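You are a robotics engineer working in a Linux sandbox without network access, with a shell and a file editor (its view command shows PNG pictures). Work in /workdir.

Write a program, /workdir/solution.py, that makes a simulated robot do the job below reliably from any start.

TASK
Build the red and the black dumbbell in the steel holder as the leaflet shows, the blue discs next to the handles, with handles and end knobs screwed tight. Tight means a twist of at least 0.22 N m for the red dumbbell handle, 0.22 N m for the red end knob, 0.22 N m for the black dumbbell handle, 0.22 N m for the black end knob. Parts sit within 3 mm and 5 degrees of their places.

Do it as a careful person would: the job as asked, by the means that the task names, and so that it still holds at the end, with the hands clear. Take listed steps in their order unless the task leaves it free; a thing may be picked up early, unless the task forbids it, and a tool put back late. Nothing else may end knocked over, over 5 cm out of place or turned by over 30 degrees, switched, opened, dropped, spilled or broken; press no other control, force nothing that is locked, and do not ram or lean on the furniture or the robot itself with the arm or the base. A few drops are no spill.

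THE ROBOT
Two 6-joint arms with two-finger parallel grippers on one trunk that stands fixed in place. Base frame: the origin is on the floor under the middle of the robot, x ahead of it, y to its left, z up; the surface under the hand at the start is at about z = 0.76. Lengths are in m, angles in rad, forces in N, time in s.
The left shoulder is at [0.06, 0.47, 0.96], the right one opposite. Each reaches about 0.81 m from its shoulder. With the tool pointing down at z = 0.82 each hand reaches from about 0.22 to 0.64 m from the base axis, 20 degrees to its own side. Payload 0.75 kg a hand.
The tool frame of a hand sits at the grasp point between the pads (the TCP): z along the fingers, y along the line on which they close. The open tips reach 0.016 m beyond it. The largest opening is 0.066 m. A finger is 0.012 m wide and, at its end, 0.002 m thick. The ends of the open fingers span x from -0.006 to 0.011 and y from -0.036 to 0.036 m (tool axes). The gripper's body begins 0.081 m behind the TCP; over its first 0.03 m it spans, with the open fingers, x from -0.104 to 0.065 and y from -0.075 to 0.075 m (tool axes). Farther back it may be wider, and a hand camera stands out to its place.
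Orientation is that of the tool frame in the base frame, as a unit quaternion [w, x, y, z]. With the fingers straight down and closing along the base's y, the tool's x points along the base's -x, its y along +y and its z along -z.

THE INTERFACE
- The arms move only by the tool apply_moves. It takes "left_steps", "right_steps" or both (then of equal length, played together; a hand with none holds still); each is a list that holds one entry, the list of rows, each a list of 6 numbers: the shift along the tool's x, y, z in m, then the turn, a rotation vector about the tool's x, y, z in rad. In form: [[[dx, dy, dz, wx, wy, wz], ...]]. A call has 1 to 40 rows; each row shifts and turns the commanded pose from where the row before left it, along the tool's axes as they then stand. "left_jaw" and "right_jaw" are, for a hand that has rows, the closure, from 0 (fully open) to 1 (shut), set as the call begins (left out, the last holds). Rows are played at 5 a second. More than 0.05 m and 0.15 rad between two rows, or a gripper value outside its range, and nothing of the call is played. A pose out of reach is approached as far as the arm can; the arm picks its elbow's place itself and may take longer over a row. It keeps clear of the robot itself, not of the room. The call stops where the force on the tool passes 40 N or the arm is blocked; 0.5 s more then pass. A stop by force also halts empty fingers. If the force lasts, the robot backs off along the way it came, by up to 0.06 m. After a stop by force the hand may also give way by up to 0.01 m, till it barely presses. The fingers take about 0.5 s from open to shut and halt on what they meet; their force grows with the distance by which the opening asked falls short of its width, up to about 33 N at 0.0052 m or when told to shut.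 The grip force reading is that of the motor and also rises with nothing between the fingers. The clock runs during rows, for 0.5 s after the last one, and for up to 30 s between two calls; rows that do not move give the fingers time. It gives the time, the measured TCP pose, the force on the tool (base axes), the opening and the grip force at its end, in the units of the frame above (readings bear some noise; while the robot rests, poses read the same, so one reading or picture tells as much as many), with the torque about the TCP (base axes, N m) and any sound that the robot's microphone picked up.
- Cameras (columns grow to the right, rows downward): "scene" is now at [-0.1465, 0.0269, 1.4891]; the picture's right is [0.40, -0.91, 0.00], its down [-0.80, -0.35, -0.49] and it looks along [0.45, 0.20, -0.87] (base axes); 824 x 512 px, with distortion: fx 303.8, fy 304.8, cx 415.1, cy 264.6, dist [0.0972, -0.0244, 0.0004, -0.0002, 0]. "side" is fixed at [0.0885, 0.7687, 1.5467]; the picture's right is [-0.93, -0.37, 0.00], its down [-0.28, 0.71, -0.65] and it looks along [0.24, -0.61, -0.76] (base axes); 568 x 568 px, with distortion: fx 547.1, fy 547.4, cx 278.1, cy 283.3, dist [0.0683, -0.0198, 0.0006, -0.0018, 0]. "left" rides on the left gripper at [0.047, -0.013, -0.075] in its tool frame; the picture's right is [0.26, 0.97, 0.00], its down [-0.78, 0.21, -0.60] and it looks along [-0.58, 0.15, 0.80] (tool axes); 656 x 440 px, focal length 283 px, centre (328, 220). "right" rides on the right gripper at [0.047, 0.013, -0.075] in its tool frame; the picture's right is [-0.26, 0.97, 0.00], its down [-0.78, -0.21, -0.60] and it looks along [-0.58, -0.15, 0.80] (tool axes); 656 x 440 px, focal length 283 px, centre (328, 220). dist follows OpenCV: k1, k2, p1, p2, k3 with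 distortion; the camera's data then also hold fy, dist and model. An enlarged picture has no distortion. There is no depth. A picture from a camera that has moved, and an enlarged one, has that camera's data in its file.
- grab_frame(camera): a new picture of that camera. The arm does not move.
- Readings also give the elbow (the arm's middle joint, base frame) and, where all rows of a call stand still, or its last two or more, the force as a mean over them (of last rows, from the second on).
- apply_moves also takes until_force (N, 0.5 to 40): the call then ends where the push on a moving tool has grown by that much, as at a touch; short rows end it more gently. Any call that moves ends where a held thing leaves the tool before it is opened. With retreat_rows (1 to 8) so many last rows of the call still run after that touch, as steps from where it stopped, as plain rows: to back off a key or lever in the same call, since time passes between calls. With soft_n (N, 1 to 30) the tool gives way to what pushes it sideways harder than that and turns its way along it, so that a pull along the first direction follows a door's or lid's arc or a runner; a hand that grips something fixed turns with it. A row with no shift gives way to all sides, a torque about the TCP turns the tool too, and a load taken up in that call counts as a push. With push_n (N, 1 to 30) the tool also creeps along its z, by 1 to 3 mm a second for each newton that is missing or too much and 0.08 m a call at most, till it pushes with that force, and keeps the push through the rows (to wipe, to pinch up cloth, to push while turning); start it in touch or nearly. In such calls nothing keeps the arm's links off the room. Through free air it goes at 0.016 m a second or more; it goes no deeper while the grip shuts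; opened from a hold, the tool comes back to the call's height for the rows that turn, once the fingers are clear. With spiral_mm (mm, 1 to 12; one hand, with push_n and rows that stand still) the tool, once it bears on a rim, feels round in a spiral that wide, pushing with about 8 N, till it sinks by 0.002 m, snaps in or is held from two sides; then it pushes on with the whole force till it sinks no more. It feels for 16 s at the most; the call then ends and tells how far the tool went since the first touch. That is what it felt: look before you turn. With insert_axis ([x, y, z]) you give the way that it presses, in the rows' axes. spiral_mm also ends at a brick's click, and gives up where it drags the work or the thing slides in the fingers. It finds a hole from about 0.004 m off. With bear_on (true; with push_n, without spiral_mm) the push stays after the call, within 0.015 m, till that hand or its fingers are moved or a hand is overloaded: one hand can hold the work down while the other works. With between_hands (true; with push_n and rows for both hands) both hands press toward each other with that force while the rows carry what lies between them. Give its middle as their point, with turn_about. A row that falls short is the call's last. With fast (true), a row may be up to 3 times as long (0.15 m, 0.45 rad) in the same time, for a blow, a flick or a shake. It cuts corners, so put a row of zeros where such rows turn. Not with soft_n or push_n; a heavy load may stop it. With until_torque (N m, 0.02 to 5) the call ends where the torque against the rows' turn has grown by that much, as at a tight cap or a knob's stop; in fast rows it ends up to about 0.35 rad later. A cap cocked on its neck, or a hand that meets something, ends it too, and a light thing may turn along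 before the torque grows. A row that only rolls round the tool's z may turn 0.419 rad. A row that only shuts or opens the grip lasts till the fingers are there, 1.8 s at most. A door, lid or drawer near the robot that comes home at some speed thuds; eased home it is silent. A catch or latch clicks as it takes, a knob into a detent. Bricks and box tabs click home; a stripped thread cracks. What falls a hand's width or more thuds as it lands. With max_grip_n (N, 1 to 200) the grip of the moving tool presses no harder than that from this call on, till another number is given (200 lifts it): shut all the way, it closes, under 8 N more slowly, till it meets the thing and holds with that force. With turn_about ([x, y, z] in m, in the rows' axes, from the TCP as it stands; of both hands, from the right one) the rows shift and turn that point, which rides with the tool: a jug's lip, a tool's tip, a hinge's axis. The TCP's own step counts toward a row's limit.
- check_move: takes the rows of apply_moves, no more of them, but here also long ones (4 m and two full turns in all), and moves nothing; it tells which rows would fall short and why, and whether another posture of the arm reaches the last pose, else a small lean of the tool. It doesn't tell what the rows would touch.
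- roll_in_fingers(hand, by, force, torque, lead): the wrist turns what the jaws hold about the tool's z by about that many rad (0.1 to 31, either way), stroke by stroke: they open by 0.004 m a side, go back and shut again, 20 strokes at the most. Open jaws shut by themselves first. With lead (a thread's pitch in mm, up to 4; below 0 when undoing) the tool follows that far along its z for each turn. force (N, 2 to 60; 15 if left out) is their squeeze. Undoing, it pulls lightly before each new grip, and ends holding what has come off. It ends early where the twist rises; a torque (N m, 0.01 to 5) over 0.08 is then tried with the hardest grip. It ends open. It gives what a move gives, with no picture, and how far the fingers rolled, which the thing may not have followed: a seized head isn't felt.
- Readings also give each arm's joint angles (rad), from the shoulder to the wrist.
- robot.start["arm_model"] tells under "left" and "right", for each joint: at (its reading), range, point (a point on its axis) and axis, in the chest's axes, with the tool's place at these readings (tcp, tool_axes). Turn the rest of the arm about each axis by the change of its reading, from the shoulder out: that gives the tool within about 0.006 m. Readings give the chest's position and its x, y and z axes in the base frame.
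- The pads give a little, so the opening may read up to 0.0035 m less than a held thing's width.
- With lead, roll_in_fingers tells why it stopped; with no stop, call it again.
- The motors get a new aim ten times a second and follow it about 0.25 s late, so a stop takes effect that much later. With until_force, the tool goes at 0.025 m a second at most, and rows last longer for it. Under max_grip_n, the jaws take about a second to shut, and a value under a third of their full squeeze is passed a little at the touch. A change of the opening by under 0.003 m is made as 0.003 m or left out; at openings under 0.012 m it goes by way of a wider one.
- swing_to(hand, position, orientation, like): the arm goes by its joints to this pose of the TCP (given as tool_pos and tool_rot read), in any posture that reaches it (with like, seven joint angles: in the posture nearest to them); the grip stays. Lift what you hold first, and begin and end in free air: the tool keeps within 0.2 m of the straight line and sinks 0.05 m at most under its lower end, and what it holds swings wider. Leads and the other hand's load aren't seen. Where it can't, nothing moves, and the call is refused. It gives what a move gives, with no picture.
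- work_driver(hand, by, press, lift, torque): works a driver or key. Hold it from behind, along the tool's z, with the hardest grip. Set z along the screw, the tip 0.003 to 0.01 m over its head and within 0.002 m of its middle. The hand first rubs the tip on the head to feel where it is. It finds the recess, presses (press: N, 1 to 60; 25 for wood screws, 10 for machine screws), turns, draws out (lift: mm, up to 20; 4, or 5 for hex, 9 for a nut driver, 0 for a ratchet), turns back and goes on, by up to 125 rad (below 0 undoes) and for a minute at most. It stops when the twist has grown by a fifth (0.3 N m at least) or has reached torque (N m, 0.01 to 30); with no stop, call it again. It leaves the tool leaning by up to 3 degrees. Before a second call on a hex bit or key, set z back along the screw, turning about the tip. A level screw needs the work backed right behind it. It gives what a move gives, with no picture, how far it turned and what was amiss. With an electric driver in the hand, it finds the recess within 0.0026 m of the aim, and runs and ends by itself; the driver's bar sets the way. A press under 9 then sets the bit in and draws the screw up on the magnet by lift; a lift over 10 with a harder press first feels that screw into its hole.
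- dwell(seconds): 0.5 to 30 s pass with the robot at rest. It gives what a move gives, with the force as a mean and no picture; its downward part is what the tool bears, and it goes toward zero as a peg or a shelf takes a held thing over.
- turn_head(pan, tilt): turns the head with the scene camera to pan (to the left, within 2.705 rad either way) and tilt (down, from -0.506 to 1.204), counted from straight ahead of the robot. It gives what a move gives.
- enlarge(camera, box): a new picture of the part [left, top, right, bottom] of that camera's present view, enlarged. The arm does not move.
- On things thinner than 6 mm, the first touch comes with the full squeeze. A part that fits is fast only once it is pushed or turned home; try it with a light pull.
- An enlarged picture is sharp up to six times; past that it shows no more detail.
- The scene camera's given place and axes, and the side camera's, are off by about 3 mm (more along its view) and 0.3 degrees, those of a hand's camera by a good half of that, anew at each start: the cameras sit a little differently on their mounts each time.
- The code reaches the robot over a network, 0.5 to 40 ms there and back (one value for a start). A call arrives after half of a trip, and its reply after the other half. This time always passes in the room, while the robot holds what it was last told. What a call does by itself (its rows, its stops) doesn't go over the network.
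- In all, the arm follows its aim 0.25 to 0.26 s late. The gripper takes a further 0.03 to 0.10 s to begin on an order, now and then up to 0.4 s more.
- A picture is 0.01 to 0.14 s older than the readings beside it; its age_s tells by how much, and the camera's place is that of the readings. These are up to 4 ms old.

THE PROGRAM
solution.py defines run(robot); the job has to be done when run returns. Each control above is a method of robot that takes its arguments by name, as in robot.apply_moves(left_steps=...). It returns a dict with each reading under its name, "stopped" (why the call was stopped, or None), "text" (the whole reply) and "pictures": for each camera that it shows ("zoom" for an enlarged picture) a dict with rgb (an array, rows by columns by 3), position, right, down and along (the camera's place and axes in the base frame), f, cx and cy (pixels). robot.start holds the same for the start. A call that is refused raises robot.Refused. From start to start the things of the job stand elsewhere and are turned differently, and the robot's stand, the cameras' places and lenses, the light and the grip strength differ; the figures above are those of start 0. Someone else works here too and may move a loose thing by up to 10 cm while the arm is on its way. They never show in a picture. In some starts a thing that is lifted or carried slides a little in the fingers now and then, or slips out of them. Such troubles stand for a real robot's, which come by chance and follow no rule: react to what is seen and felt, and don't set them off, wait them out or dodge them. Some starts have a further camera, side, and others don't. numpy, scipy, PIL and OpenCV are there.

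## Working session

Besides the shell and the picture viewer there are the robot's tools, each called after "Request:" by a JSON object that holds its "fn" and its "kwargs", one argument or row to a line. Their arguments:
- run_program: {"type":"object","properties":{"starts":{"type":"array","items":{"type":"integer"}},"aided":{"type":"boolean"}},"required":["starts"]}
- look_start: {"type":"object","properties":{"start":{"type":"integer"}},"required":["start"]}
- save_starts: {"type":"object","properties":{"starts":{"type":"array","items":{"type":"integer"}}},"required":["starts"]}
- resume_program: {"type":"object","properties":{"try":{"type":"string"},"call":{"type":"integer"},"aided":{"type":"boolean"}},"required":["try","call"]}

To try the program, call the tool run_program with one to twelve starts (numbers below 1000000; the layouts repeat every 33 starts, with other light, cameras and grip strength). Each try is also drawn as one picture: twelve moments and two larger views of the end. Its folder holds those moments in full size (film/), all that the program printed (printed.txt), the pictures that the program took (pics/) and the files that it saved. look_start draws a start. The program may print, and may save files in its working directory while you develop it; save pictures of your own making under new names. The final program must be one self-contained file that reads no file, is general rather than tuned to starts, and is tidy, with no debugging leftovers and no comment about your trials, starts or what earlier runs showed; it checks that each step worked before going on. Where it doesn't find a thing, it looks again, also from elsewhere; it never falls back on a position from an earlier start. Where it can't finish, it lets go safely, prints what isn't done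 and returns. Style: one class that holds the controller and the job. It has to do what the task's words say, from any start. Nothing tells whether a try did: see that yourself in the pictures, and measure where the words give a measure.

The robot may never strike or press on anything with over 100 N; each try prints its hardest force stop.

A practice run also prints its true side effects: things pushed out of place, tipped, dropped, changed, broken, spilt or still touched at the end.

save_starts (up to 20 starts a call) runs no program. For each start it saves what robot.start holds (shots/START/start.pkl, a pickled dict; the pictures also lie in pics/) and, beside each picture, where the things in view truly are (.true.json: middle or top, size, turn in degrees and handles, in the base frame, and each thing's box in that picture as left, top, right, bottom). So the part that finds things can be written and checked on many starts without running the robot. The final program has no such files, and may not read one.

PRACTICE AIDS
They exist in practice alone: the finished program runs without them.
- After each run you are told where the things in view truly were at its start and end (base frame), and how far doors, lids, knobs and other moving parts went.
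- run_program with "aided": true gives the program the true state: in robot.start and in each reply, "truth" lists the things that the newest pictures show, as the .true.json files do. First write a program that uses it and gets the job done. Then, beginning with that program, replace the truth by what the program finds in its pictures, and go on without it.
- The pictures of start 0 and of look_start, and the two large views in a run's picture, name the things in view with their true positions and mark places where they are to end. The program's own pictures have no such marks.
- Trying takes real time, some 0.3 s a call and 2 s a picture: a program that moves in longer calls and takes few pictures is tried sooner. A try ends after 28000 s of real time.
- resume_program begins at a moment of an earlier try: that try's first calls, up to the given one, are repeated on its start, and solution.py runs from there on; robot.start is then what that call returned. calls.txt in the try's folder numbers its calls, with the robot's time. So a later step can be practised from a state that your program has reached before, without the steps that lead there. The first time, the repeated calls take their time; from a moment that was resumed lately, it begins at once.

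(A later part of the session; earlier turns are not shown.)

```bash
cd /workdir && sed -n 1,420p dev/main.py
```

```text
"""Builds the red and the black dumbbell in the steel holder, in the order of the leaflet.

The head camera finds the parts. Each arm is then calibrated from its own camera's views of the
discs, and every grip and every fit is aimed by that camera. Parts that the arm next to the holder
cannot reach are set down for it by the other arm.
"""
from types import SimpleNamespace as Record

import cv2
import numpy as np
from numpy.linalg import norm
from scipy.optimize import least_squares
from scipy.spatial.transform import Rotation


def rot(vector):
    return cv2.Rodrigues(np.asarray(vector, float))[0]


def rotvec(matrix):
    return Rotation.from_matrix(matrix).as_rotvec()


def wrap(angle, period=2 * np.pi):
    return (angle + period / 2) % period - period / 2


def orthonormal(matrix):
    left, _, right = np.linalg.svd(matrix)
    return left @ right


def turn_between(start, end):
    """The shortest turn from one unit vector to another, as a rotation vector."""
    axis = np.cross(start, end)
    return axis / max(norm(axis), 1e-9) * np.arctan2(norm(axis), start @ end)


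def tool_frame(yaw, lean=0.0):
    """The tool pointing down, turned by yaw, its tips leaning in the direction of yaw."""
    return rot(UP * yaw) @ DOWN @ rot([0, -lean, 0])


def yaw_and_tilt(frame):
    tilt = turn_between(UP, -frame[:, 2])
    level = rot(-tilt) @ frame @ DOWN
    return np.arctan2(level[1, 0], level[0, 0]), tilt


def lathe(profile, sides=48):
    """Points on rings of (radius, height) round the z axis."""
    angles = (np.arange(sides) + 0.5) * 2 * np.pi / sides
    return np.vstack([np.c_[r * np.cos(angles), r * np.sin(angles), np.full(sides, z)] for r, z in profile])


def puck(radius, height, sides=48, chamfer=0.0015):
    profile = np.array([(radius - chamfer, 0), (radius, chamfer),
                        (radius, height - chamfer), (radius - chamfer, height)])
    return lathe(profile / [np.cos(np.pi / sides), 1], sides)


def corners(low, high):
    return np.stack(np.meshgrid(*zip(low, high)), -1).reshape(-1, 3)


def project(view, points):
    seen = (points - view.pos) @ view.axes
    return view.centre + view.f * seen[..., :2] / np.maximum(seen[..., 2:], 0.005)


def sample(image, pixels):
    pixels = pixels.astype(np.float32)
    return cv2.remap(image, pixels[..., 0], pixels[..., 1], cv2.INTER_LINEAR)


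UP = np.array([0.0, 0.0, 1.0])
DOWN = np.diag([-1.0, 1.0, -1.0])

# Heights and sizes in metres. A part's origin is the middle of its underside.
TABLE, TRAY, SOCKET_FLOOR, SOCKET_RIM = 0.760, 0.764, 0.7725, 0.781
SOCKET_OFFSET, HEX_FLATS, THREAD_PITCH = 0.058, 0.042, 0.002
DISCS = ('yellow', 'green', 'blue')
LEAFLET = ('end', 'yellow', 'green', 'blue', 'handle', 'blue', 'green', 'yellow', 'knob')
# body: the coloured piece; rings: further edges; shoulder: where the next part comes to lie;
# pinch and width: where and how wide it is gripped.
KINDS = dict(
    yellow=Record(body=puck(0.024, 0.015), rings=[], radius=0.024,
                  shoulder=0.015, height=0.015, pinch=0.010, width=0.048, mass=0.2),
    green=Record(body=puck(0.027, 0.018), rings=[], radius=0.027,
                 shoulder=0.018, height=0.018, pinch=0.010, width=0.054, mass=0.3),
    blue=Record(body=puck(0.029, 0.020), rings=[], radius=0.029,
                shoulder=0.020, height=0.020, pinch=0.010, width=0.058, mass=0.4),
    knob=Record(body=puck(HEX_FLATS / 2, 0.022, 6), rings=[], radius=0.024,
                shoulder=0.022, height=0.022, pinch=0.011, width=HEX_FLATS, mass=0.22),
    end=Record(body=puck(HEX_FLATS / 2, 0.021, 6), rings=[], radius=0.024,
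               shoulder=0.021, height=0.089, pinch=0.076, width=0.012, mass=0.3),
    handle=Record(body=lathe([(0.014, 0.013), (0.0152, 0.03), (0.016, 0.062), (0.0152, 0.094), (0.014, 0.11)], 24),
                  rings=[lathe([(0.02, 0.007)]), lathe([(0.0195, 0.122)])], radius=0.020,
                  shoulder=0.123, height=0.191, pinch=0.136, width=0.012, mass=0.45))
HOLDER = Record(body=corners((-0.105, -0.05, 0.001), (0.105, 0.05, 0.0095)), pinch=0.0,
                rings=[lathe([(0.0338, SOCKET_RIM - TABLE)], 6) + [side * SOCKET_OFFSET, 0, 0] for side in (-1, 1)])
ROD_TIP = Record(body=None, rings=[lathe([(0.0048, 0)], 32), lathe([(0.006, -0.0015)], 32)], pinch=0.0)

# The arm: its moving joints, how far friction lets each lag, and the stiffness of each (N m / rad).
JOINTS = [0, 1, 3, 4, 5, 6]
DEADBAND = np.radians([0.2, 0.38, 0.42, 0.12, 0.17, 0.32])
STIFFNESS = np.array([80.0, 80.0, 80.0, 40.0, 20.0, 15.0])
BACK_OFF = np.radians([0.8, -1.5, -1.5, 0.6, 3.0, 1.0])
UPPER_ARM, FOREARM, HAND, REACH, ROLL_RANGE = 0.3058, 0.300, 0.1997, 0.592, np.radians(165)
PINCH = np.array([0.0015, 0.0, 0.008])
GRIPPER = [((-0.104, -0.075, -0.16), (0.065, 0.075, -0.081)), ((0.025, -0.035, -0.11), (0.07, 0.035, -0.058)),
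           ((-0.015, -0.06, -0.081), (0.025, 0.06, -0.03)), ((-0.006, -0.042, -0.03), (0.015, 0.042, 0.016))]
# Expected size of the calibration's terms: joint offsets, shift and tilt of the arm's base,
# shift and tilt of its camera.
FIT_SPREAD = np.repeat([0.05, 0.05, 0.006, 0.006, 0.002, 0.003], 3)
STANDING = np.array([0.005, 0.005, 1e-4, 1e-4, 1e-4, 0.3])
TIGHT = 0.40


class DumbbellBuilder:
    def __init__(self, robot):
        self.robot, self.reply = robot, robot.start
        self.arms = {name: self.new_arm(name) for name in ('left', 'right')}
        self.parts, self.holder, self.spots = [], None, []
        self.towers = {colour: Record(colour=colour, parts=[], side=0, tip=None) for colour in ('red', 'black')}

    # ---------------------------------------------------------------- arm model

    def new_arm(self, name):
        model, chest = self.reply['arm_model'][name], np.array(self.reply['chest position'])
        axes, points = np.array(model['axis'])[JOINTS], np.array(model['point'])[JOINTS] + chest
        arm = Record(name=name, at=np.array(model['at'])[JOINTS], axes=axes / norm(axes, axis=1)[:, None],
                     points=points, shoulder=points[1], tcp=np.array(model['tcp']) + chest,
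                     frame=orthonormal(np.array(model['tool_axes']).T), fit=np.zeros(18),
                     lead=np.zeros(6), bias=np.zeros(6), held=None, parked=False)
        arm.aim = self.joints(arm)
        return arm

    def chain(self, arm, q):
        """The TCP's place and axes, and the Jacobian, at these joint angles."""
        turn, shift, axes, points = np.eye(3), np.zeros(3), [], []
        for axis, point, angle in zip(arm.axes, arm.points, q - arm.at):
            axes.append(turn @ axis)
            points.append(turn @ point + shift)
            step = rot(axis * angle)
            shift, turn = shift + turn @ (point - step @ point), turn @ step
        pos, axes = turn @ arm.tcp + shift, np.array(axes)
        return pos, turn @ arm.frame, np.vstack([np.cross(axes, pos - np.array(points)).T, axes.T])

    def inverse(self, arm, pos, frame, q):
        for _ in range(40):
            here, axes, jacobian = self.chain(arm, q)
            miss = np.r_[pos - here, rotvec(frame @ axes.T)]
            if norm(miss) < 1e-7:
                return q
            step = np.linalg.solve(jacobian.T @ jacobian + 1e-8 * np.eye(6), jacobian.T @ miss)
            q = q + step * min(1, 0.4 / abs(step).max())
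        raise RuntimeError(f'the {arm.name} arm cannot reach {np.round(pos, 3)}')

    def joints(self, arm):
        w, x, y, z = self.reply[arm.name + '_tool_rot']
        return self.inverse(arm, np.array(self.reply[arm.name + '_tool_pos']),
                            Rotation.from_quat([x, y, z, w]).as_matrix(),
                            np.array(self.reply[arm.name + '_joint angles'])[JOINTS])

    def pose(self, arm, q=None, fit=None):
        """Where the tool truly is when the joints read q."""
        q, fit = self.joints(arm) if q is None else q, arm.fit if fit is None else fit
        pos, frame, _ = self.chain(arm, q + fit[:6])
        tilt = rot(fit[9:12])
        return tilt @ (pos - arm.shoulder) + arm.shoulder + fit[6:9], tilt @ frame

    def joints_for(self, arm, pos, frame, near):
        back = rot(-arm.fit[9:12])
        pos = back @ (pos - arm.shoulder - arm.fit[6:9]) + arm.shoulder
        return self.inverse(arm, pos, back @ frame, near + arm.fit[:6]) - arm.fit[:6]

    def sag(self, arm, q):
        """How far the joints must be led to carry what the hand holds."""
        mass = arm.held.part.shape.mass if arm.held else 0.0
        return self.chain(arm, q)[2][2] * 9.81 * mass / STIFFNESS

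    def bearing(self, arm, pos):
        return np.arctan2(pos[..., 1] - arm.shoulder[1], pos[..., 0] - arm.shoulder[0])

    def overreach(self, arm, pos, frame):
        return norm(pos - HAND * frame[..., 2] - arm.shoulder - arm.fit[6:9], axis=-1) - REACH

    def within_reach(self, arm, points, frames, anchor=np.zeros(3)):
        """Tool poses with the tool's point `anchor` at the points, leant outward as far as reach demands."""
        points, frames = np.reshape(points, (-1, 3)), np.array(frames).reshape(-1, 3, 3)
        bearing = self.bearing(arm, points)
        outward = np.c_[np.sin(bearing), -np.cos(bearing), np.zeros(len(points))]
        for _ in range(8):
            excess = np.clip(self.overreach(arm, points - frames @ anchor, frames), 0, 0.03)
            if excess.max() < 0.0003:
                break
            frames = Rotation.from_rotvec(outward * excess[:, None] / 0.17).as_matrix() @ frames
        return points - frames @ anchor, frames

    # ---------------------------------------------------------------- motion

    def command(self, arm, aims, jaw=None, **options):
        """Leads the joints through the aims, one row each; tells why it stopped, if it did."""
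        rows, (pos, frame, _) = [], self.chain(arm, arm.aim)
        for aim in aims:
            end, axes, _ = self.chain(arm, aim)
            rolls_only = abs(aim - arm.aim)[:5].max() < 1e-6
            count = int(max(norm(end - pos) / 0.045, norm(rotvec(frame.T @ axes)) / (0.4 if rolls_only else 0.14))) + 1
            for q in np.linspace(arm.aim, aim, count + 1)[1:]:
                end, axes, _ = self.chain(arm, q)
                rows.append(np.r_[frame.T @ (end - pos), rotvec(frame.T @ axes)].round(8).tolist())
                pos, frame = end, axes
            arm.aim = aim
        if jaw is not None:
            options[arm.name + '_jaw'] = jaw
        arm.parked = False
        for first in range(0, len(rows), 40):
            self.reply = self.robot.apply_moves(**{arm.name + '_steps': [rows[first:first + 40]]}, **options)
            if self.reply['stopped']:
                arm.aim, arm.lead = self.joints(arm), np.zeros(6)
                break
        if arm.held and self.gap(arm) < arm.held.part.shape.width - 0.007:
            part, arm.held = arm.held.part, None
            part.lost, part.pos = True, np.r_[self.pose(arm)[0][:2], TRAY]
            raise RuntimeError(f'the {part.name} slipped out of the {arm.name} hand')
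        if self.reply['stopped'] and 'until_torque' not in options:
            raise RuntimeError(f'the {arm.name} arm was stopped: {self.reply["stopped"]}')
        return self.reply['stopped']

    def follow(self, arm, poses, **options):
        """Takes the tool through true poses, leading each joint by its friction and its load."""
        q, aims = self.joints(arm), []
        for pos, frame in poses:
            goal = self.joints_for(arm, pos, frame, q)
            arm.lead = np.where(abs(goal - q) > 0.001, np.sign(goal - q) * DEADBAND, arm.lead)
            aims.append(goal + arm.lead + self.sag(arm, goal))
            q = goal
        return self.command(arm, aims + aims[-1:], **options)

    def line(self, arm, start, end, step=0.03):
        """Poses on a straight line; the hand turns the way round that its wrist allows."""
        (pos0, frame0), (pos1, frame1) = start, end
        (yaw0, tilt0), (yaw1, tilt1) = yaw_and_tilt(frame0), yaw_and_tilt(frame1)
        yaw0, yaw1 = (self.bearing(arm, p) + wrap(y - self.bearing(arm, p)) for p, y in ((pos0, yaw0), (pos1, yaw1)))
        count = int(max(norm(pos1 - pos0) / step, np.hypot(yaw1 - yaw0, norm(tilt1 - tilt0)) / 0.12)) + 1
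        share = np.linspace(0, 1, count + 1)[1:, None]
        frames = Rotation.from_rotvec(tilt0 + share * (tilt1 - tilt0)) * Rotation.from_rotvec(UP * (yaw0 + share * (yaw1 - yaw0)))
        return self.within_reach(arm, pos0 + share * (pos1 - pos0), frames.as_matrix() @ DOWN)

    def glide(self, arm, pos, frame, step=0.015):
        self.follow(arm, zip(*self.line(arm, self.pose(arm), (pos, frame), step)))

    def align(self, arm, pos, frame, tolerance):
        """Comes to rest on a pose. The joints stick, so each try runs up to it from the same side."""
        goal = self.joints_for(arm, pos, frame, self.joints(arm))
        lead = -np.sign(BACK_OFF) * DEADBAND
        plain = goal + lead + self.sag(arm, goal)
        aim = plain + arm.bias
        for attempt in range(10):
            self.command(arm, [(arm.aim + aim + BACK_OFF) / 2] + [aim + BACK_OFF * k for k in (1, 1, 0.7, 0.45, 0.25, 0.1, 0, 0)])
            q = self.joints(arm)
            miss = self.pose(arm, q)[0] - pos
            if norm(miss[:2]) < tolerance * (1 + attempt / 10) and abs(miss[2]) < 0.0025:
                break
            aim = aim + (goal - q) * (0.8 if attempt == 0 else 0.5)
        arm.lead = lead
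        arm.bias = np.clip((arm.bias + aim + goal - q - plain) / 2, -DEADBAND, DEADBAND)

    def sink(self, arm, depth, step=0.003):
        """Goes straight down from where the arm has come to rest; gives how far it fell short."""
        q = self.joints(arm)
        (pos, frame), lead = self.pose(arm, q), arm.aim - q
        path = np.linspace(0, depth, int(abs(depth) / step) + 2)[1:]
        aims = [self.joints_for(arm, pos - UP * down, frame, q) + lead for down in path]
        self.command(arm, aims + aims[-1:])
        return self.pose(arm)[0][2] - (pos[2] - depth)

    def gap(self, arm):
        return self.reply[arm.name + '_finger_gap']

    def set_jaw(self, arm, closure):
        for _ in range(3):
            self.command(arm, [arm.aim] * 2, jaw=closure)
            if (self.reply[arm.name + '_grasp_force'] > 15) if closure == 1 else (self.gap(arm) > 0.066 * (1 - closure) - 0.003):
                break

    # ---------------------------------------------------------------- room to move

    def obstacles(self, ignore=()):
        """Rows of x, y, z and radius for all that stands tall, and for the things behind the work."""
        rows = []
        for part in self.parts:
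            if part.hand is None and not any(part is other for other in ignore):
                shape = part.shape
                for top, radius in ((shape.shoulder, shape.radius), (shape.height, 0.006)):
                    rows += [[*(part.pos + part.frame[:, 2] * h), radius] for h in np.arange(top, 0, -0.025)]
        rows = [row for row in rows if row[2] > TRAY + 0.03]
        back = max(spot[0] for spot in self.spots) + 0.11
        rows += [[back + 0.4 * (z - TABLE), y, z, 0.01] for z in (0.86, 0.89, 0.92, 0.95, 0.98)
                 for y in self.holder.pos[1] + np.arange(-0.24, 0.25, 0.04)]
        return np.array(rows)

    def clearance(self, arm, positions, frames, obstacles):
        """For each tool pose, the least distance of gripper, load and forearm from the obstacles."""
        points, radii = obstacles[:, :3], obstacles[:, 3]
        local = (points - positions[:, None]) @ frames
        boxes = [(low, high, 0.0) for low, high in GRIPPER]
        if arm.held:
            shape, held = arm.held.part.shape, arm.held
            for h in np.arange(0, shape.shoulder, 0.025):
                foot = held.pos + held.frame[:, 2] * h
                boxes.append((foot - 0.025 * UP, foot, shape.radius))
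        least = np.full(len(positions), np.inf)
        for low, high, rounding in boxes:
            outside = np.maximum(np.array(low) - local, local - high)
            sideways = np.hypot(*np.maximum(outside[..., :2], 0).transpose(2, 0, 1)) + np.minimum(outside[..., :2].max(-1), 0)
            least = np.minimum(least, np.maximum(sideways - radii - rounding, outside[..., 2]).min(1))
        wrist = positions - HAND * frames[..., 2]
        span = norm(wrist - arm.shoulder, axis=1)[:, None]
        along = (wrist - arm.shoulder) / span
        upward = UP - along * along[:, 2:]
        rise = np.sqrt(np.maximum(UPPER_ARM * FOREARM - span ** 2 / 4, 0))
        forearm = along * span / 2 - upward / norm(upward, axis=1)[:, None] * rise
        offset = points - (wrist - forearm)[:, None]
        share = np.clip(offset @ forearm[..., None] / FOREARM ** 2, 0, 1)
        return np.minimum(least, (norm(offset - share * forearm[:, None], axis=2) - radii - 0.04).min(1))

    def travel(self, arm, pos, frame):
        """Moves from one pose in free air to another, over or round whatever stands between them."""
        start, axes = self.pose(arm)
        obstacles = self.obstacles()
        hang = max(arm.held.pos[2] if arm.held else 0, 0.016)
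        across = np.cross(UP, pos - start) / max(norm((pos - start)[:2]), 1e-6)
        best = (np.inf, None)
        for height in np.arange(TRAY + 0.05 + hang, 1.12 + hang / 2, 0.03):
            first, last = (np.r_[p[:2], max(p[2], height)] for p in (start, pos))
            climb = first[2] - start[2] + last[2] - pos[2]
            for swerve in (0, 0.06, -0.06, 0.12, -0.12, 0.18, -0.18):
                if climb + abs(swerve) > best[0]:
                    continue
                points, frames = self.line(arm, (first, axes), (last, frame), 0.03 / (1 + 8 * abs(swerve)))
                bow = np.sin(np.linspace(0, np.pi, len(points) + 1)[1:, None]) * across * swerve
                points, frames = self.within_reach(arm, points + bow, frames)
                reach = norm((points - arm.shoulder)[:, :2], axis=1)
                room = self.clearance(arm, points, frames, obstacles)
                cost = (climb + abs(swerve) + 20 * np.maximum(0.03 - room, 0).max() + 4 * np.maximum(0.03 - room, 0).mean()
                        + 20 * max(0.2 - reach.min(), 0) + 2 * max(0.85 + frames[:, 2, 2].max(), 0))
                if cost < best[0]:
                    best = (cost, first, last, list(zip(points, frames)))
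        _, first, last, poses = best
        rise = list(zip(*self.line(arm, (start, axes), (first, axes), 0.02)))
        descent = list(zip(*self.line(arm, (last, frame), (pos, frame), 0.02)))
        self.follow(arm, rise + poses + descent)
        q = self.joints(arm)
        rest = q + self.sag(arm, q)
        arm.aim = rest + np.clip(arm.aim - rest, -2.5 * DEADBAND, 2.5 * DEADBAND)

    def park(self, arm):
        if not arm.parked:
            pos = arm.shoulder + [0.24, 0.13 * np.sign(arm.shoulder[1]), 0.14]
            if self.parts:
                self.travel(arm, pos, tool_frame(0))
            else:
                start, axes = self.pose(arm)
                self.glide(arm, np.r_[start[:2], max(start[2], pos[2])], axes, 0.03)
                self.glide(arm, pos, tool_frame(0), 0.04)
            arm.parked = True

    def posture(self, arm, point, rise, lean, ignore, yaws=None):
        """The cost and yaw of the best way to hold the tool with its pinch at a point and up to `rise` above."""
        bearing = self.bearing(arm, point)
        rolls = np.radians(np.arange(-150, 151, 15)) if yaws is None else wrap(np.array(yaws) - bearing)
        rolls = rolls[abs(rolls) < ROLL_RANGE]
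        frames = np.array([tool_frame(bearing + roll, lean) for roll in rolls])
        obstacles, cost = self.obstacles(ignore), 0.1 * abs(rolls) + 3 * abs(lean)
        for height in (0, rise):
            positions = point + UP * height - frames @ PINCH
            excess = self.overreach(arm, positions, frames)
            cost = cost + 2000 * np.maximum(excess, 0) + 10 * np.maximum(excess + 0.02, 0)
            cost = cost + 1500 * np.maximum(0.03 - self.clearance(arm, positions, frames, obstacles), 0) ** 2
        return cost.min(), bearing + rolls[cost.argmin()]

    # ---------------------------------------------------------------- seeing

    def look(self, camera, around=None, width=None):
        """A picture with its camera; enlarged to `width` pixels round a pixel if these are given."""
        if around is None:
            picture = self.robot.grab_frame(camera=camera)['pictures'][camera]
        else:
            full = np.array(self.robot.start['pictures'][camera]['rgb'].shape[1::-1])
            size = np.round(full * min(width / full[0], 1))
            corner = np.clip(np.round(around - size / 2), 0, full - size)
            box = [int(v) for v in (*corner, *(corner + size))]
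            picture = self.robot.enlarge(camera=camera, box=box)['pictures']['zoom']
        view = self.new_view(picture)
        if camera in self.arms:
            arm = self.arms[camera]
            view.q, view.gap = self.joints(arm), self.gap(arm)
            pos, frame, _ = self.chain(arm, view.q)
            view.mount = frame.T @ (view.pos - pos), frame.T @ view.axes
            fingers = [np.vstack([corners((-0.002, 0, 0.016), (0.008, 0.003, 0.016)), corners((-0.012, 0, -0.04), (0.027, 0.025, -0.04))])
                       * [1, side, 1] + [0, side * view.gap / 2, 0] for side in (-1, 1)]
            for finger in fingers:
                self.hide(self.on_tool(arm, view), finger)
            view = self.in_room(arm, view)
        return view

    def new_view(self, picture):
        rgb = picture['rgb']
        smooth = cv2.GaussianBlur(rgb, (0, 0), 0.7)
        hue, saturation, value = cv2.cvtColor(smooth, cv2.COLOR_RGB2HSV).astype(int).transpose(2, 0, 1)
        light = np.percentile(value, 80)
        wood = (hue > 11) & (hue < 27) & (saturation > 45) & (saturation < 125) & (value > 0.5 * light)
        warmth = (smooth[..., 0] - smooth[..., 2].astype(float)) / (smooth.sum(2) + 1)
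        wood_warmth, wood_saturation = (np.median(warmth[wood]), np.median(saturation[wood])) if wood.mean() > 0.05 else (0.12, 85)
        masks = dict(yellow=(hue > 17) & (hue < 36) & (saturation > wood_saturation + 55) & (value > 55),
                     green=(hue > 48) & (hue < 85) & (saturation > 85) & (value > 30),
                     blue=(hue > 100) & (hue < 122) & (saturation > 105) & (value > 45),
                     red=((hue < 7) | (hue > 168)) & (saturation > 105) & (value > 35),
```

```bash
cd /workdir && sed -n 420,900p dev/main.py
```

```text
                     red=((hue < 7) | (hue > 168)) & (saturation > 105) & (value > 35),
                     black=(value < 0.56 * light) & (saturation < 90),
                     steel=(warmth < wood_warmth - 0.06) & (saturation < 90))
        return Record(image=rgb.astype(np.float32), masks={k: m.astype(np.float32) for k, m in masks.items()},
                      clear=np.ones(rgb.shape[:2], np.float32), f=picture['f'], pos=np.array(picture['position']),
                      centre=np.array([picture['cx'], picture['cy']]) - 0.5,
                      axes=orthonormal(np.stack([picture['right'], picture['down'], picture['along']], 1)))

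    def on_tool(self, arm, view, fit=None):
        """A hand camera's view in the tool's frame."""
        fit = arm.fit if fit is None else fit
        return Record(**{**vars(view), 'pos': view.mount[0] + fit[12:15], 'axes': rot(fit[15:18]) @ view.mount[1]})

    def in_room(self, arm, view, fit=None):
        """A hand camera's view in the base frame."""
        view, (pos, frame) = self.on_tool(arm, view, fit), self.pose(arm, view.q, fit)
        view.pos, view.axes = pos + frame @ view.pos, frame @ view.axes
        return view

    def hide(self, view, points):
        """Marks the part of a picture that a convex thing covers."""
        cv2.fillConvexPoly(view.clear, cv2.convexHull(project(view, points).astype(np.int32)), 0.0)

    def search(self, view, body, colour, places, frames):
        """Scores a body at many places: its colour should fill its outline and stop there.

        Gives (score, place, frame) for the best places that lie apart."""
        mask, found = view.masks[colour], []
        angles = np.arange(16) * np.pi / 8
        for frame in frames:
            points = body @ frame.T
            middles = project(view, places + points.mean(0))
            near = np.flatnonzero(sample(cv2.blur(mask, (9, 9)), middles[None])[0] > 0.25) if len(places) < 32000 else []
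            if len(near) == 0:
                continue
            pixels = project(view, places[near, None] + points)
            extreme = (pixels @ np.array([np.cos(angles), np.sin(angles)])).argmax(1)
            vertices = np.take_along_axis(pixels, extreme[..., None], 1)
            sides = np.roll(vertices, -1, 1) - vertices
            lengths = norm(sides, axis=2) + 1e-9
            margin = 0.005 * view.f / norm(places[near] - view.pos, axis=1)[:, None, None]
            outward = sides[..., ::-1] * [1, -1] / lengths[..., None] * margin
            score = 0
            for share in (1 / 6, 1 / 2, 5 / 6):
                rim = vertices + sides * share
                score = score + (sample(mask, rim - outward * 0.6) + sample(mask, rim - outward * 1.6)
                                 - sample(mask, rim + outward * 0.6) - sample(mask, rim + outward * 1.6)) / 6
            score = (score * lengths).sum(1) / lengths.sum(1)
            found += [(s, place, frame) for s, place in zip(score, places[near]) if s > 0.3]
        peaks = []
        for peak in sorted(found, key=lambda f: -f[0]):
            if all(norm(peak[1] - other[1]) > 0.03 for other in peaks):
                peaks.append(peak)
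        return peaks

    def edges(self, view, pixels, normals, reach, colour):
        """Seeks the edge along each normal; with a colour, only where that colour ends."""
        steps = np.arange(-np.ceil(reach) - 3, np.ceil(reach) + 3.1, 0.5)
        lines = pixels[:, None] + normals[:, None] * steps[:, None]
        profile = sample(view.image, lines)
        if colour not in (None, 'black'):
            profile -= profile.mean(2, keepdims=True)
        strength = norm(profile[:, 7:-5] - profile[:, 5:-7], axis=2)
        valid = strength > 3
        if colour:
            inside = sample(view.masks[colour], lines) > 0.5
            valid &= inside[:, 1:-11] & ~inside[:, 11:-1]
        best, row = np.clip((strength * valid).argmax(1), 1, strength.shape[1] - 2), np.arange(len(pixels))
        before, peak, after = strength[row, best - 1], strength[row, best], strength[row, best + 1]
        offset = steps[6:-6][best] + np.clip((before - after) / (before - 2 * peak + after - 1e-6) / 4, -0.5, 0.5)
        visible = (sample(view.clear, lines) > 0.5).all(1)
        return pixels + normals * offset[:, None], valid[row, best] & visible, visible

    def contour(self, view, points, pos, frame, count, is_ring):
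        """Evenly spread points on a ring or on a body's outline, with their outward normals in the picture."""
        pixels = project(view, points @ frame.T + pos)
        first = np.arange(len(points)) if is_ring else cv2.convexHull(pixels.astype(np.float32), returnPoints=False)[:, 0]
        second = np.roll(first, -1)
        sides = pixels[second] - pixels[first]
        lengths = norm(sides, axis=1) + 1e-9
        normals = sides[:, ::-1] * [1, -1] / lengths[:, None]
        normals *= np.sign(((pixels[first] - pixels.mean(0)) * normals).sum(1))[:, None]
        ends = np.cumsum(lengths)
        marks = (np.arange(count) + 0.5) / count * ends[-1]
        side = np.searchsorted(ends, marks)
        share = ((ends[side] - marks) / lengths[side])[:, None]
        return points[first[side]] * share + points[second[side]] * (1 - share), normals[side]

    def track(self, view, shape, colour, pos, frame, spread, reach):
        """Fits a shape to the edges within `reach` of it. `spread` tells how far it may shift and turn.

        The support of the result is the share of its visible outline that lies on an edge."""
        pivot, change = UP * shape.pinch, np.zeros(6)
        scale = view.f / max(((pos + frame @ pivot) - view.pos) @ view.axes[:, 2], 0.03)

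        def moved(change):
            turned = rot(change[3:] * spread[3:]) @ frame
            return pos + frame @ pivot + change[:3] * spread[:3] - turned @ pivot, turned

        def misses(change):
            place, turned = moved(change)
            return ((project(view, points @ turned.T + place) - pixels) * normals).sum(1)

        for distance in (reach, reach * 0.6, reach * 0.3, 0.001, 0.0005):
            place, turned = moved(change)
            curves = [] if shape.body is None else [(shape.body, 96, colour)]
            if distance <= 0.001 or shape.body is None:
                curves += [(ring, 36, None) for ring in shape.rings]
            matches, in_sight = [], 0
            for curve, count, hue in curves:
                points, normals = self.contour(view, curve, place, turned, count, hue is None)
                pixels, good, visible = self.edges(view, project(view, points @ turned.T + place), normals,
                                                   max(min(distance, reach) * scale, 1.5), hue)
                matches.append((points[good], pixels[good], normals[good]))
                in_sight += visible.sum()
            points, pixels, normals = (np.vstack(column) for column in zip(*matches))
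            if len(points) < 16:
                return Record(pos=pos, frame=frame, support=0.0)
            softness = max(0.6, distance * scale / 6)
            change = least_squares(lambda c: np.r_[np.arcsinh(misses(c) / softness), c], change, loss='soft_l1', max_nfev=15).x
        close = abs(misses(change)) < max(1.0, 0.0003 * scale)
        place, turned = moved(change)
        return Record(pos=place, frame=turned, support=close.sum() / max(in_sight, 40),
                      points=points[close], pixels=pixels[close], normals=normals[close])

    # ---------------------------------------------------------------- survey and calibration

    def overview(self, attempt=0):
        """The head camera's picture of the work, with both arms out of the way."""
        for arm in self.arms.values():
            self.park(arm)
        self.reply = self.robot.turn_head(pan=0.05 + 0.2 * np.sin(2 * attempt), tilt=0.9)
        picture = self.robot.grab_frame(camera='scene')['pictures']['scene']
        return self.look('scene', project(self.new_view(picture), np.array([0.42, 0.04, TABLE])), 420 + 60 * attempt)

    def table_grid(self, z, step):
        x, y = np.meshgrid(np.arange(0.23, 0.62, step), np.arange(-0.6, 0.7, step))
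        return np.c_[x.ravel(), y.ravel(), np.full(x.size, z)]

    def spot_holder(self, view):
        frames = [rot(UP * yaw) for yaw in np.radians(np.arange(0, 180, 7.5))]
        fits = [self.track(view, HOLDER, 'steel', place, frame, np.array([0.01, 0.01, 1e-4, 1e-4, 1e-4, 0.1]), 0.008)
                for _, place, frame in self.search(view, HOLDER.body, 'steel', self.table_grid(TABLE, 0.007), frames)[:4]]
        return max((fit for fit in fits if fit.support > 0.45), key=lambda fit: fit.support, default=None)

    def spot(self, view, kind, colour):
        """All that looks like a standing part of this kind and colour, the likeliest first."""
        shape, found = KINDS[kind], []
        for score, place, frame in self.search(view, shape.body[::3] if len(shape.body) > 24 else shape.body, colour,
                                               self.table_grid(TRAY, 0.0041), [np.eye(3)])[:10]:
            away = (place - view.pos) * [1, 1, 0] / norm((place - view.pos)[:2])
            fits = [self.track(view, shape, colour, place + away * shift, rot(UP * yaw), STANDING, 0.005)
                    for yaw in ((0, np.pi / 6) if kind in ('end', 'knob') else (0,))
                    for shift in ((-0.007, 0, 0.007, 0.014) if kind == 'handle' else (0,))]
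            fit = max(fits, key=lambda fit: fit.support)
            fit.score = (score + 3 * fit.support) / 4
            if fit.score > 0.55:
                found.append(fit)
        return sorted(found, key=lambda fit: -fit.score)

    def rod_contrast(self, view, pos):
        """How much stands out over a hexagon: an end has a rod there, a knob has nothing."""
        across = np.cross(UP, pos - view.pos)
        points = pos + UP * np.linspace(0.03, 0.085, 20)[:, None, None] + np.linspace(-0.008, 0.008, 13)[:, None] * across / norm(across)
        return abs(np.diff(sample(view.image, project(view, points)), axis=1)).mean()

    def identify(self, view):
        """Names the eighteen parts in an overview; gives nothing unless all are seen."""
        parts, middles = [], {}

        def add(kind, colour, owner, fit):
            name = f'{kind} disc of the {owner} dumbbell' if kind in DISCS else f'{colour} {kind}'
            parts.append(Record(name=name, kind=kind, shape=KINDS[kind], colour=colour, owner=owner, pos=fit.pos,
                                frame=fit.frame, hand=None, lost=False, mounted=False))

        discs = {colour: self.spot(view, colour, colour)[:4] for colour in DISCS}
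        if any(len(fits) < 4 for fits in discs.values()):
            return []
        for colour in self.towers:
            handles, hexagons = ([fit for fit in self.spot(view, kind, colour)
                                  if min(norm(fit.pos - disc.pos) for fits in discs.values() for disc in fits) < 0.2]
                                 for kind in ('handle', 'knob'))
            if len(handles) < 1 or len(hexagons) < 2:
                return []
            knob, end = sorted(hexagons[:2], key=lambda fit: self.rod_contrast(view, fit.pos))
            for kind, fit in (('end', end), ('handle', handles[0]), ('knob', knob)):
                add(kind, colour, colour, fit)
            middles[colour] = (end.pos + handles[0].pos + knob.pos) / 3
        for colour, fits in discs.items():
            fits.sort(key=lambda fit: fit.pos @ (middles['black'] - middles['red']))
            for owner, fit in zip(('red', 'red', 'black', 'black'), fits):
                add(colour, colour, owner, fit)
        return parts

    def survey(self):
        for attempt in range(4):
            view = self.overview(attempt)
            self.holder = self.spot_holder(view)
            self.parts = self.identify(view) if self.holder else []
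            if self.parts:
                self.spots = [part.pos.copy() for part in self.parts]
                return
        raise RuntimeError('the holder and the eighteen parts were not all found')

    def sight_discs(self, arm, view, discs):
        """Finds the discs in a hand camera's picture, which may point some degrees off."""
        view, blobs = self.in_room(arm, view), []
        for colour in DISCS:
            _, _, stats, centres = cv2.connectedComponentsWithStats(view.masks[colour].astype(np.uint8))
            blobs += [(colour, centre) for stat, centre in zip(stats[1:], centres[1:]) if 200 < stat[4] < 9000]
        discs = [disc for disc in discs if (disc.pos - view.pos) @ view.axes[:, 2] > 0.08]
        pairs = [(disc, centre, centre - project(view, disc.pos + UP * disc.shape.height / 2))
                 for disc in discs for colour, centre in blobs if colour == disc.colour]
        pairs = [pair for pair in pairs if norm(pair[2]) < 65]
        groups = [[other for other in pairs if norm(other[2] - pair[2]) < 16] for pair in pairs]
        group = max(groups, key=len, default=[])

        def shifted(change):
            return Record(**{**vars(view), 'pos': view.pos + change[:3] * 0.006, 'axes': rot(change[3:] * 0.05) @ view.axes})

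        if len(group) >= 3:
            points = np.array([disc.pos + UP * disc.shape.height / 2 for disc, _, _ in group])
            centres = np.array([centre for _, centre, _ in group])
            view = shifted(least_squares(lambda c: np.r_[(project(shifted(c), points) - centres).ravel() / 2, c],
                                         np.zeros(6), loss='soft_l1').x)
        fits = [(disc, self.track(view, disc.shape, disc.colour, disc.pos, np.eye(3), np.array([0.005, 0.005, 0.004, 1e-4, 1e-4, 1e-4]), 0.007))
                for disc in discs if sample(view.clear, project(view, disc.pos)[None, None]).item() > 0.5]
        return [(disc, fit) for disc, fit in fits if fit.support > 0.7 and len(fit.points) > 50]

    def sight_fingertips(self, arm, view):
        """The inner edges of the fingertips in a picture; they tell where the camera sits on the tool."""
        seen, matches = self.on_tool(arm, view), []
        seen.clear = np.ones_like(seen.clear)
        for side in (-1, 1):
            points = np.array([[x, side * (view.gap / 2 - 0.0002), 0.016] for x in np.linspace(0, 0.006, 5)])
            pixels = project(seen, points)
            along = (pixels[-1] - pixels[0]) / norm(pixels[-1] - pixels[0])
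            normals = np.tile(side * along[::-1] * [1, -1], (len(points), 1))
            pixels, good, _ = self.edges(seen, pixels, normals, 12, 'black')
            matches.append((points[good], pixels[good], normals[good]))
        return [np.vstack(column) for column in zip(*matches)]

    def adjust(self, arm, sightings, discs):
        """Fits the arm's errors and the discs' places to all the edges that its camera has seen."""
        places = np.array([disc.pos for disc in discs])
        index = {id(disc): i for i, disc in enumerate(discs)}

        def misses(x):
            fit, shifts = x[:18] * FIT_SPREAD, np.c_[x[18:].reshape(-1, 2) * 0.002, np.zeros(len(discs))]
            rows = []
            for view, seen, (points, pixels, normals) in sightings:
                rows.append(((project(self.on_tool(arm, view, fit), points) - pixels) * normals).sum(1))
                view = self.in_room(arm, view, fit)
                for disc, match in seen:
                    at = match.points[::4] + places[index[id(disc)]] + shifts[index[id(disc)]]
                    rows.append(((project(view, at) - match.pixels[::4]) * match.normals[::4]).sum(1))
            return np.r_[np.concatenate(rows) / 0.7, x]

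        result = least_squares(misses, np.r_[arm.fit / FIT_SPREAD, np.zeros(2 * len(discs))], loss='soft_l1', max_nfev=25)
        arm.fit = result.x[:18] * FIT_SPREAD
        return np.median(abs(result.fun)) * 0.7, places[:, :2] + result.x[18:].reshape(-1, 2) * 0.002

    def calibrate(self, arm):
        """Looks at the discs from several postures and learns where the tool truly is."""
        discs = [part for part in self.parts if part.kind in DISCS and not part.mounted]
        own = np.mean([d.pos for d in discs if d.owner == self.tray_of(arm)], axis=0)
        shared = min((d.pos for d in discs), key=lambda p: max(norm(p - a.shoulder) for a in self.arms.values()))
        middle = self.holder.pos if arm is self.builder() else (own + shared) / 2
        stations = [(own, 1.04, 0, 0), (own, 1.06, 1.7, 0.2), (own, 1.03, -1.9, -0.2), (middle, 1.08, -1.5, 0),
                    (shared, 0.93, -2.6, 0), (shared, 0.90, -0.9, 0), (shared, 0.95, 0.9, 0), (middle, 1.05, 1.6, 0),
                    ((own + middle) / 2, 1.03, 2.7, 0), (own - [0.06, 0, 0], 0.90, 2.6, 0)]
        sightings = []
        for place, z, roll, lean in stations:
            pos = np.r_[place[:2], z]
            frame = tool_frame(self.bearing(arm, pos) + roll, lean)
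            if self.clearance(arm, pos[None], frame[None], self.obstacles())[0] < 0.03:
                pos[2] = 1.04
            self.travel(arm, pos, frame)
            self.command(arm, [arm.aim] * 2)
            view = self.look(arm.name)
            sightings.append((view, self.sight_discs(arm, view, discs), self.sight_fingertips(arm, view)))
            if len(sightings) in (1, 3):
                self.adjust(arm, sightings, discs)
        for _ in range(2):
            error, places = self.adjust(arm, sightings, discs)
            sightings = [(view, self.sight_discs(arm, view, discs), tips) for view, _, tips in sightings]
        if error > 0.6 or sum(len(seen) > 0 for _, seen, _ in sightings) < 5:
            raise RuntimeError(f'the {arm.name} arm could not be calibrated')
        return error, places, sightings

    def builder(self):
        """The arm next to the holder."""
        return min(self.arms.values(), key=lambda arm: norm(self.holder.pos - arm.shoulder))

    def tray_of(self, arm):
        return min((p for p in self.parts if p.kind == 'handle'), key=lambda p: norm(p.pos - arm.shoulder)).owner
```

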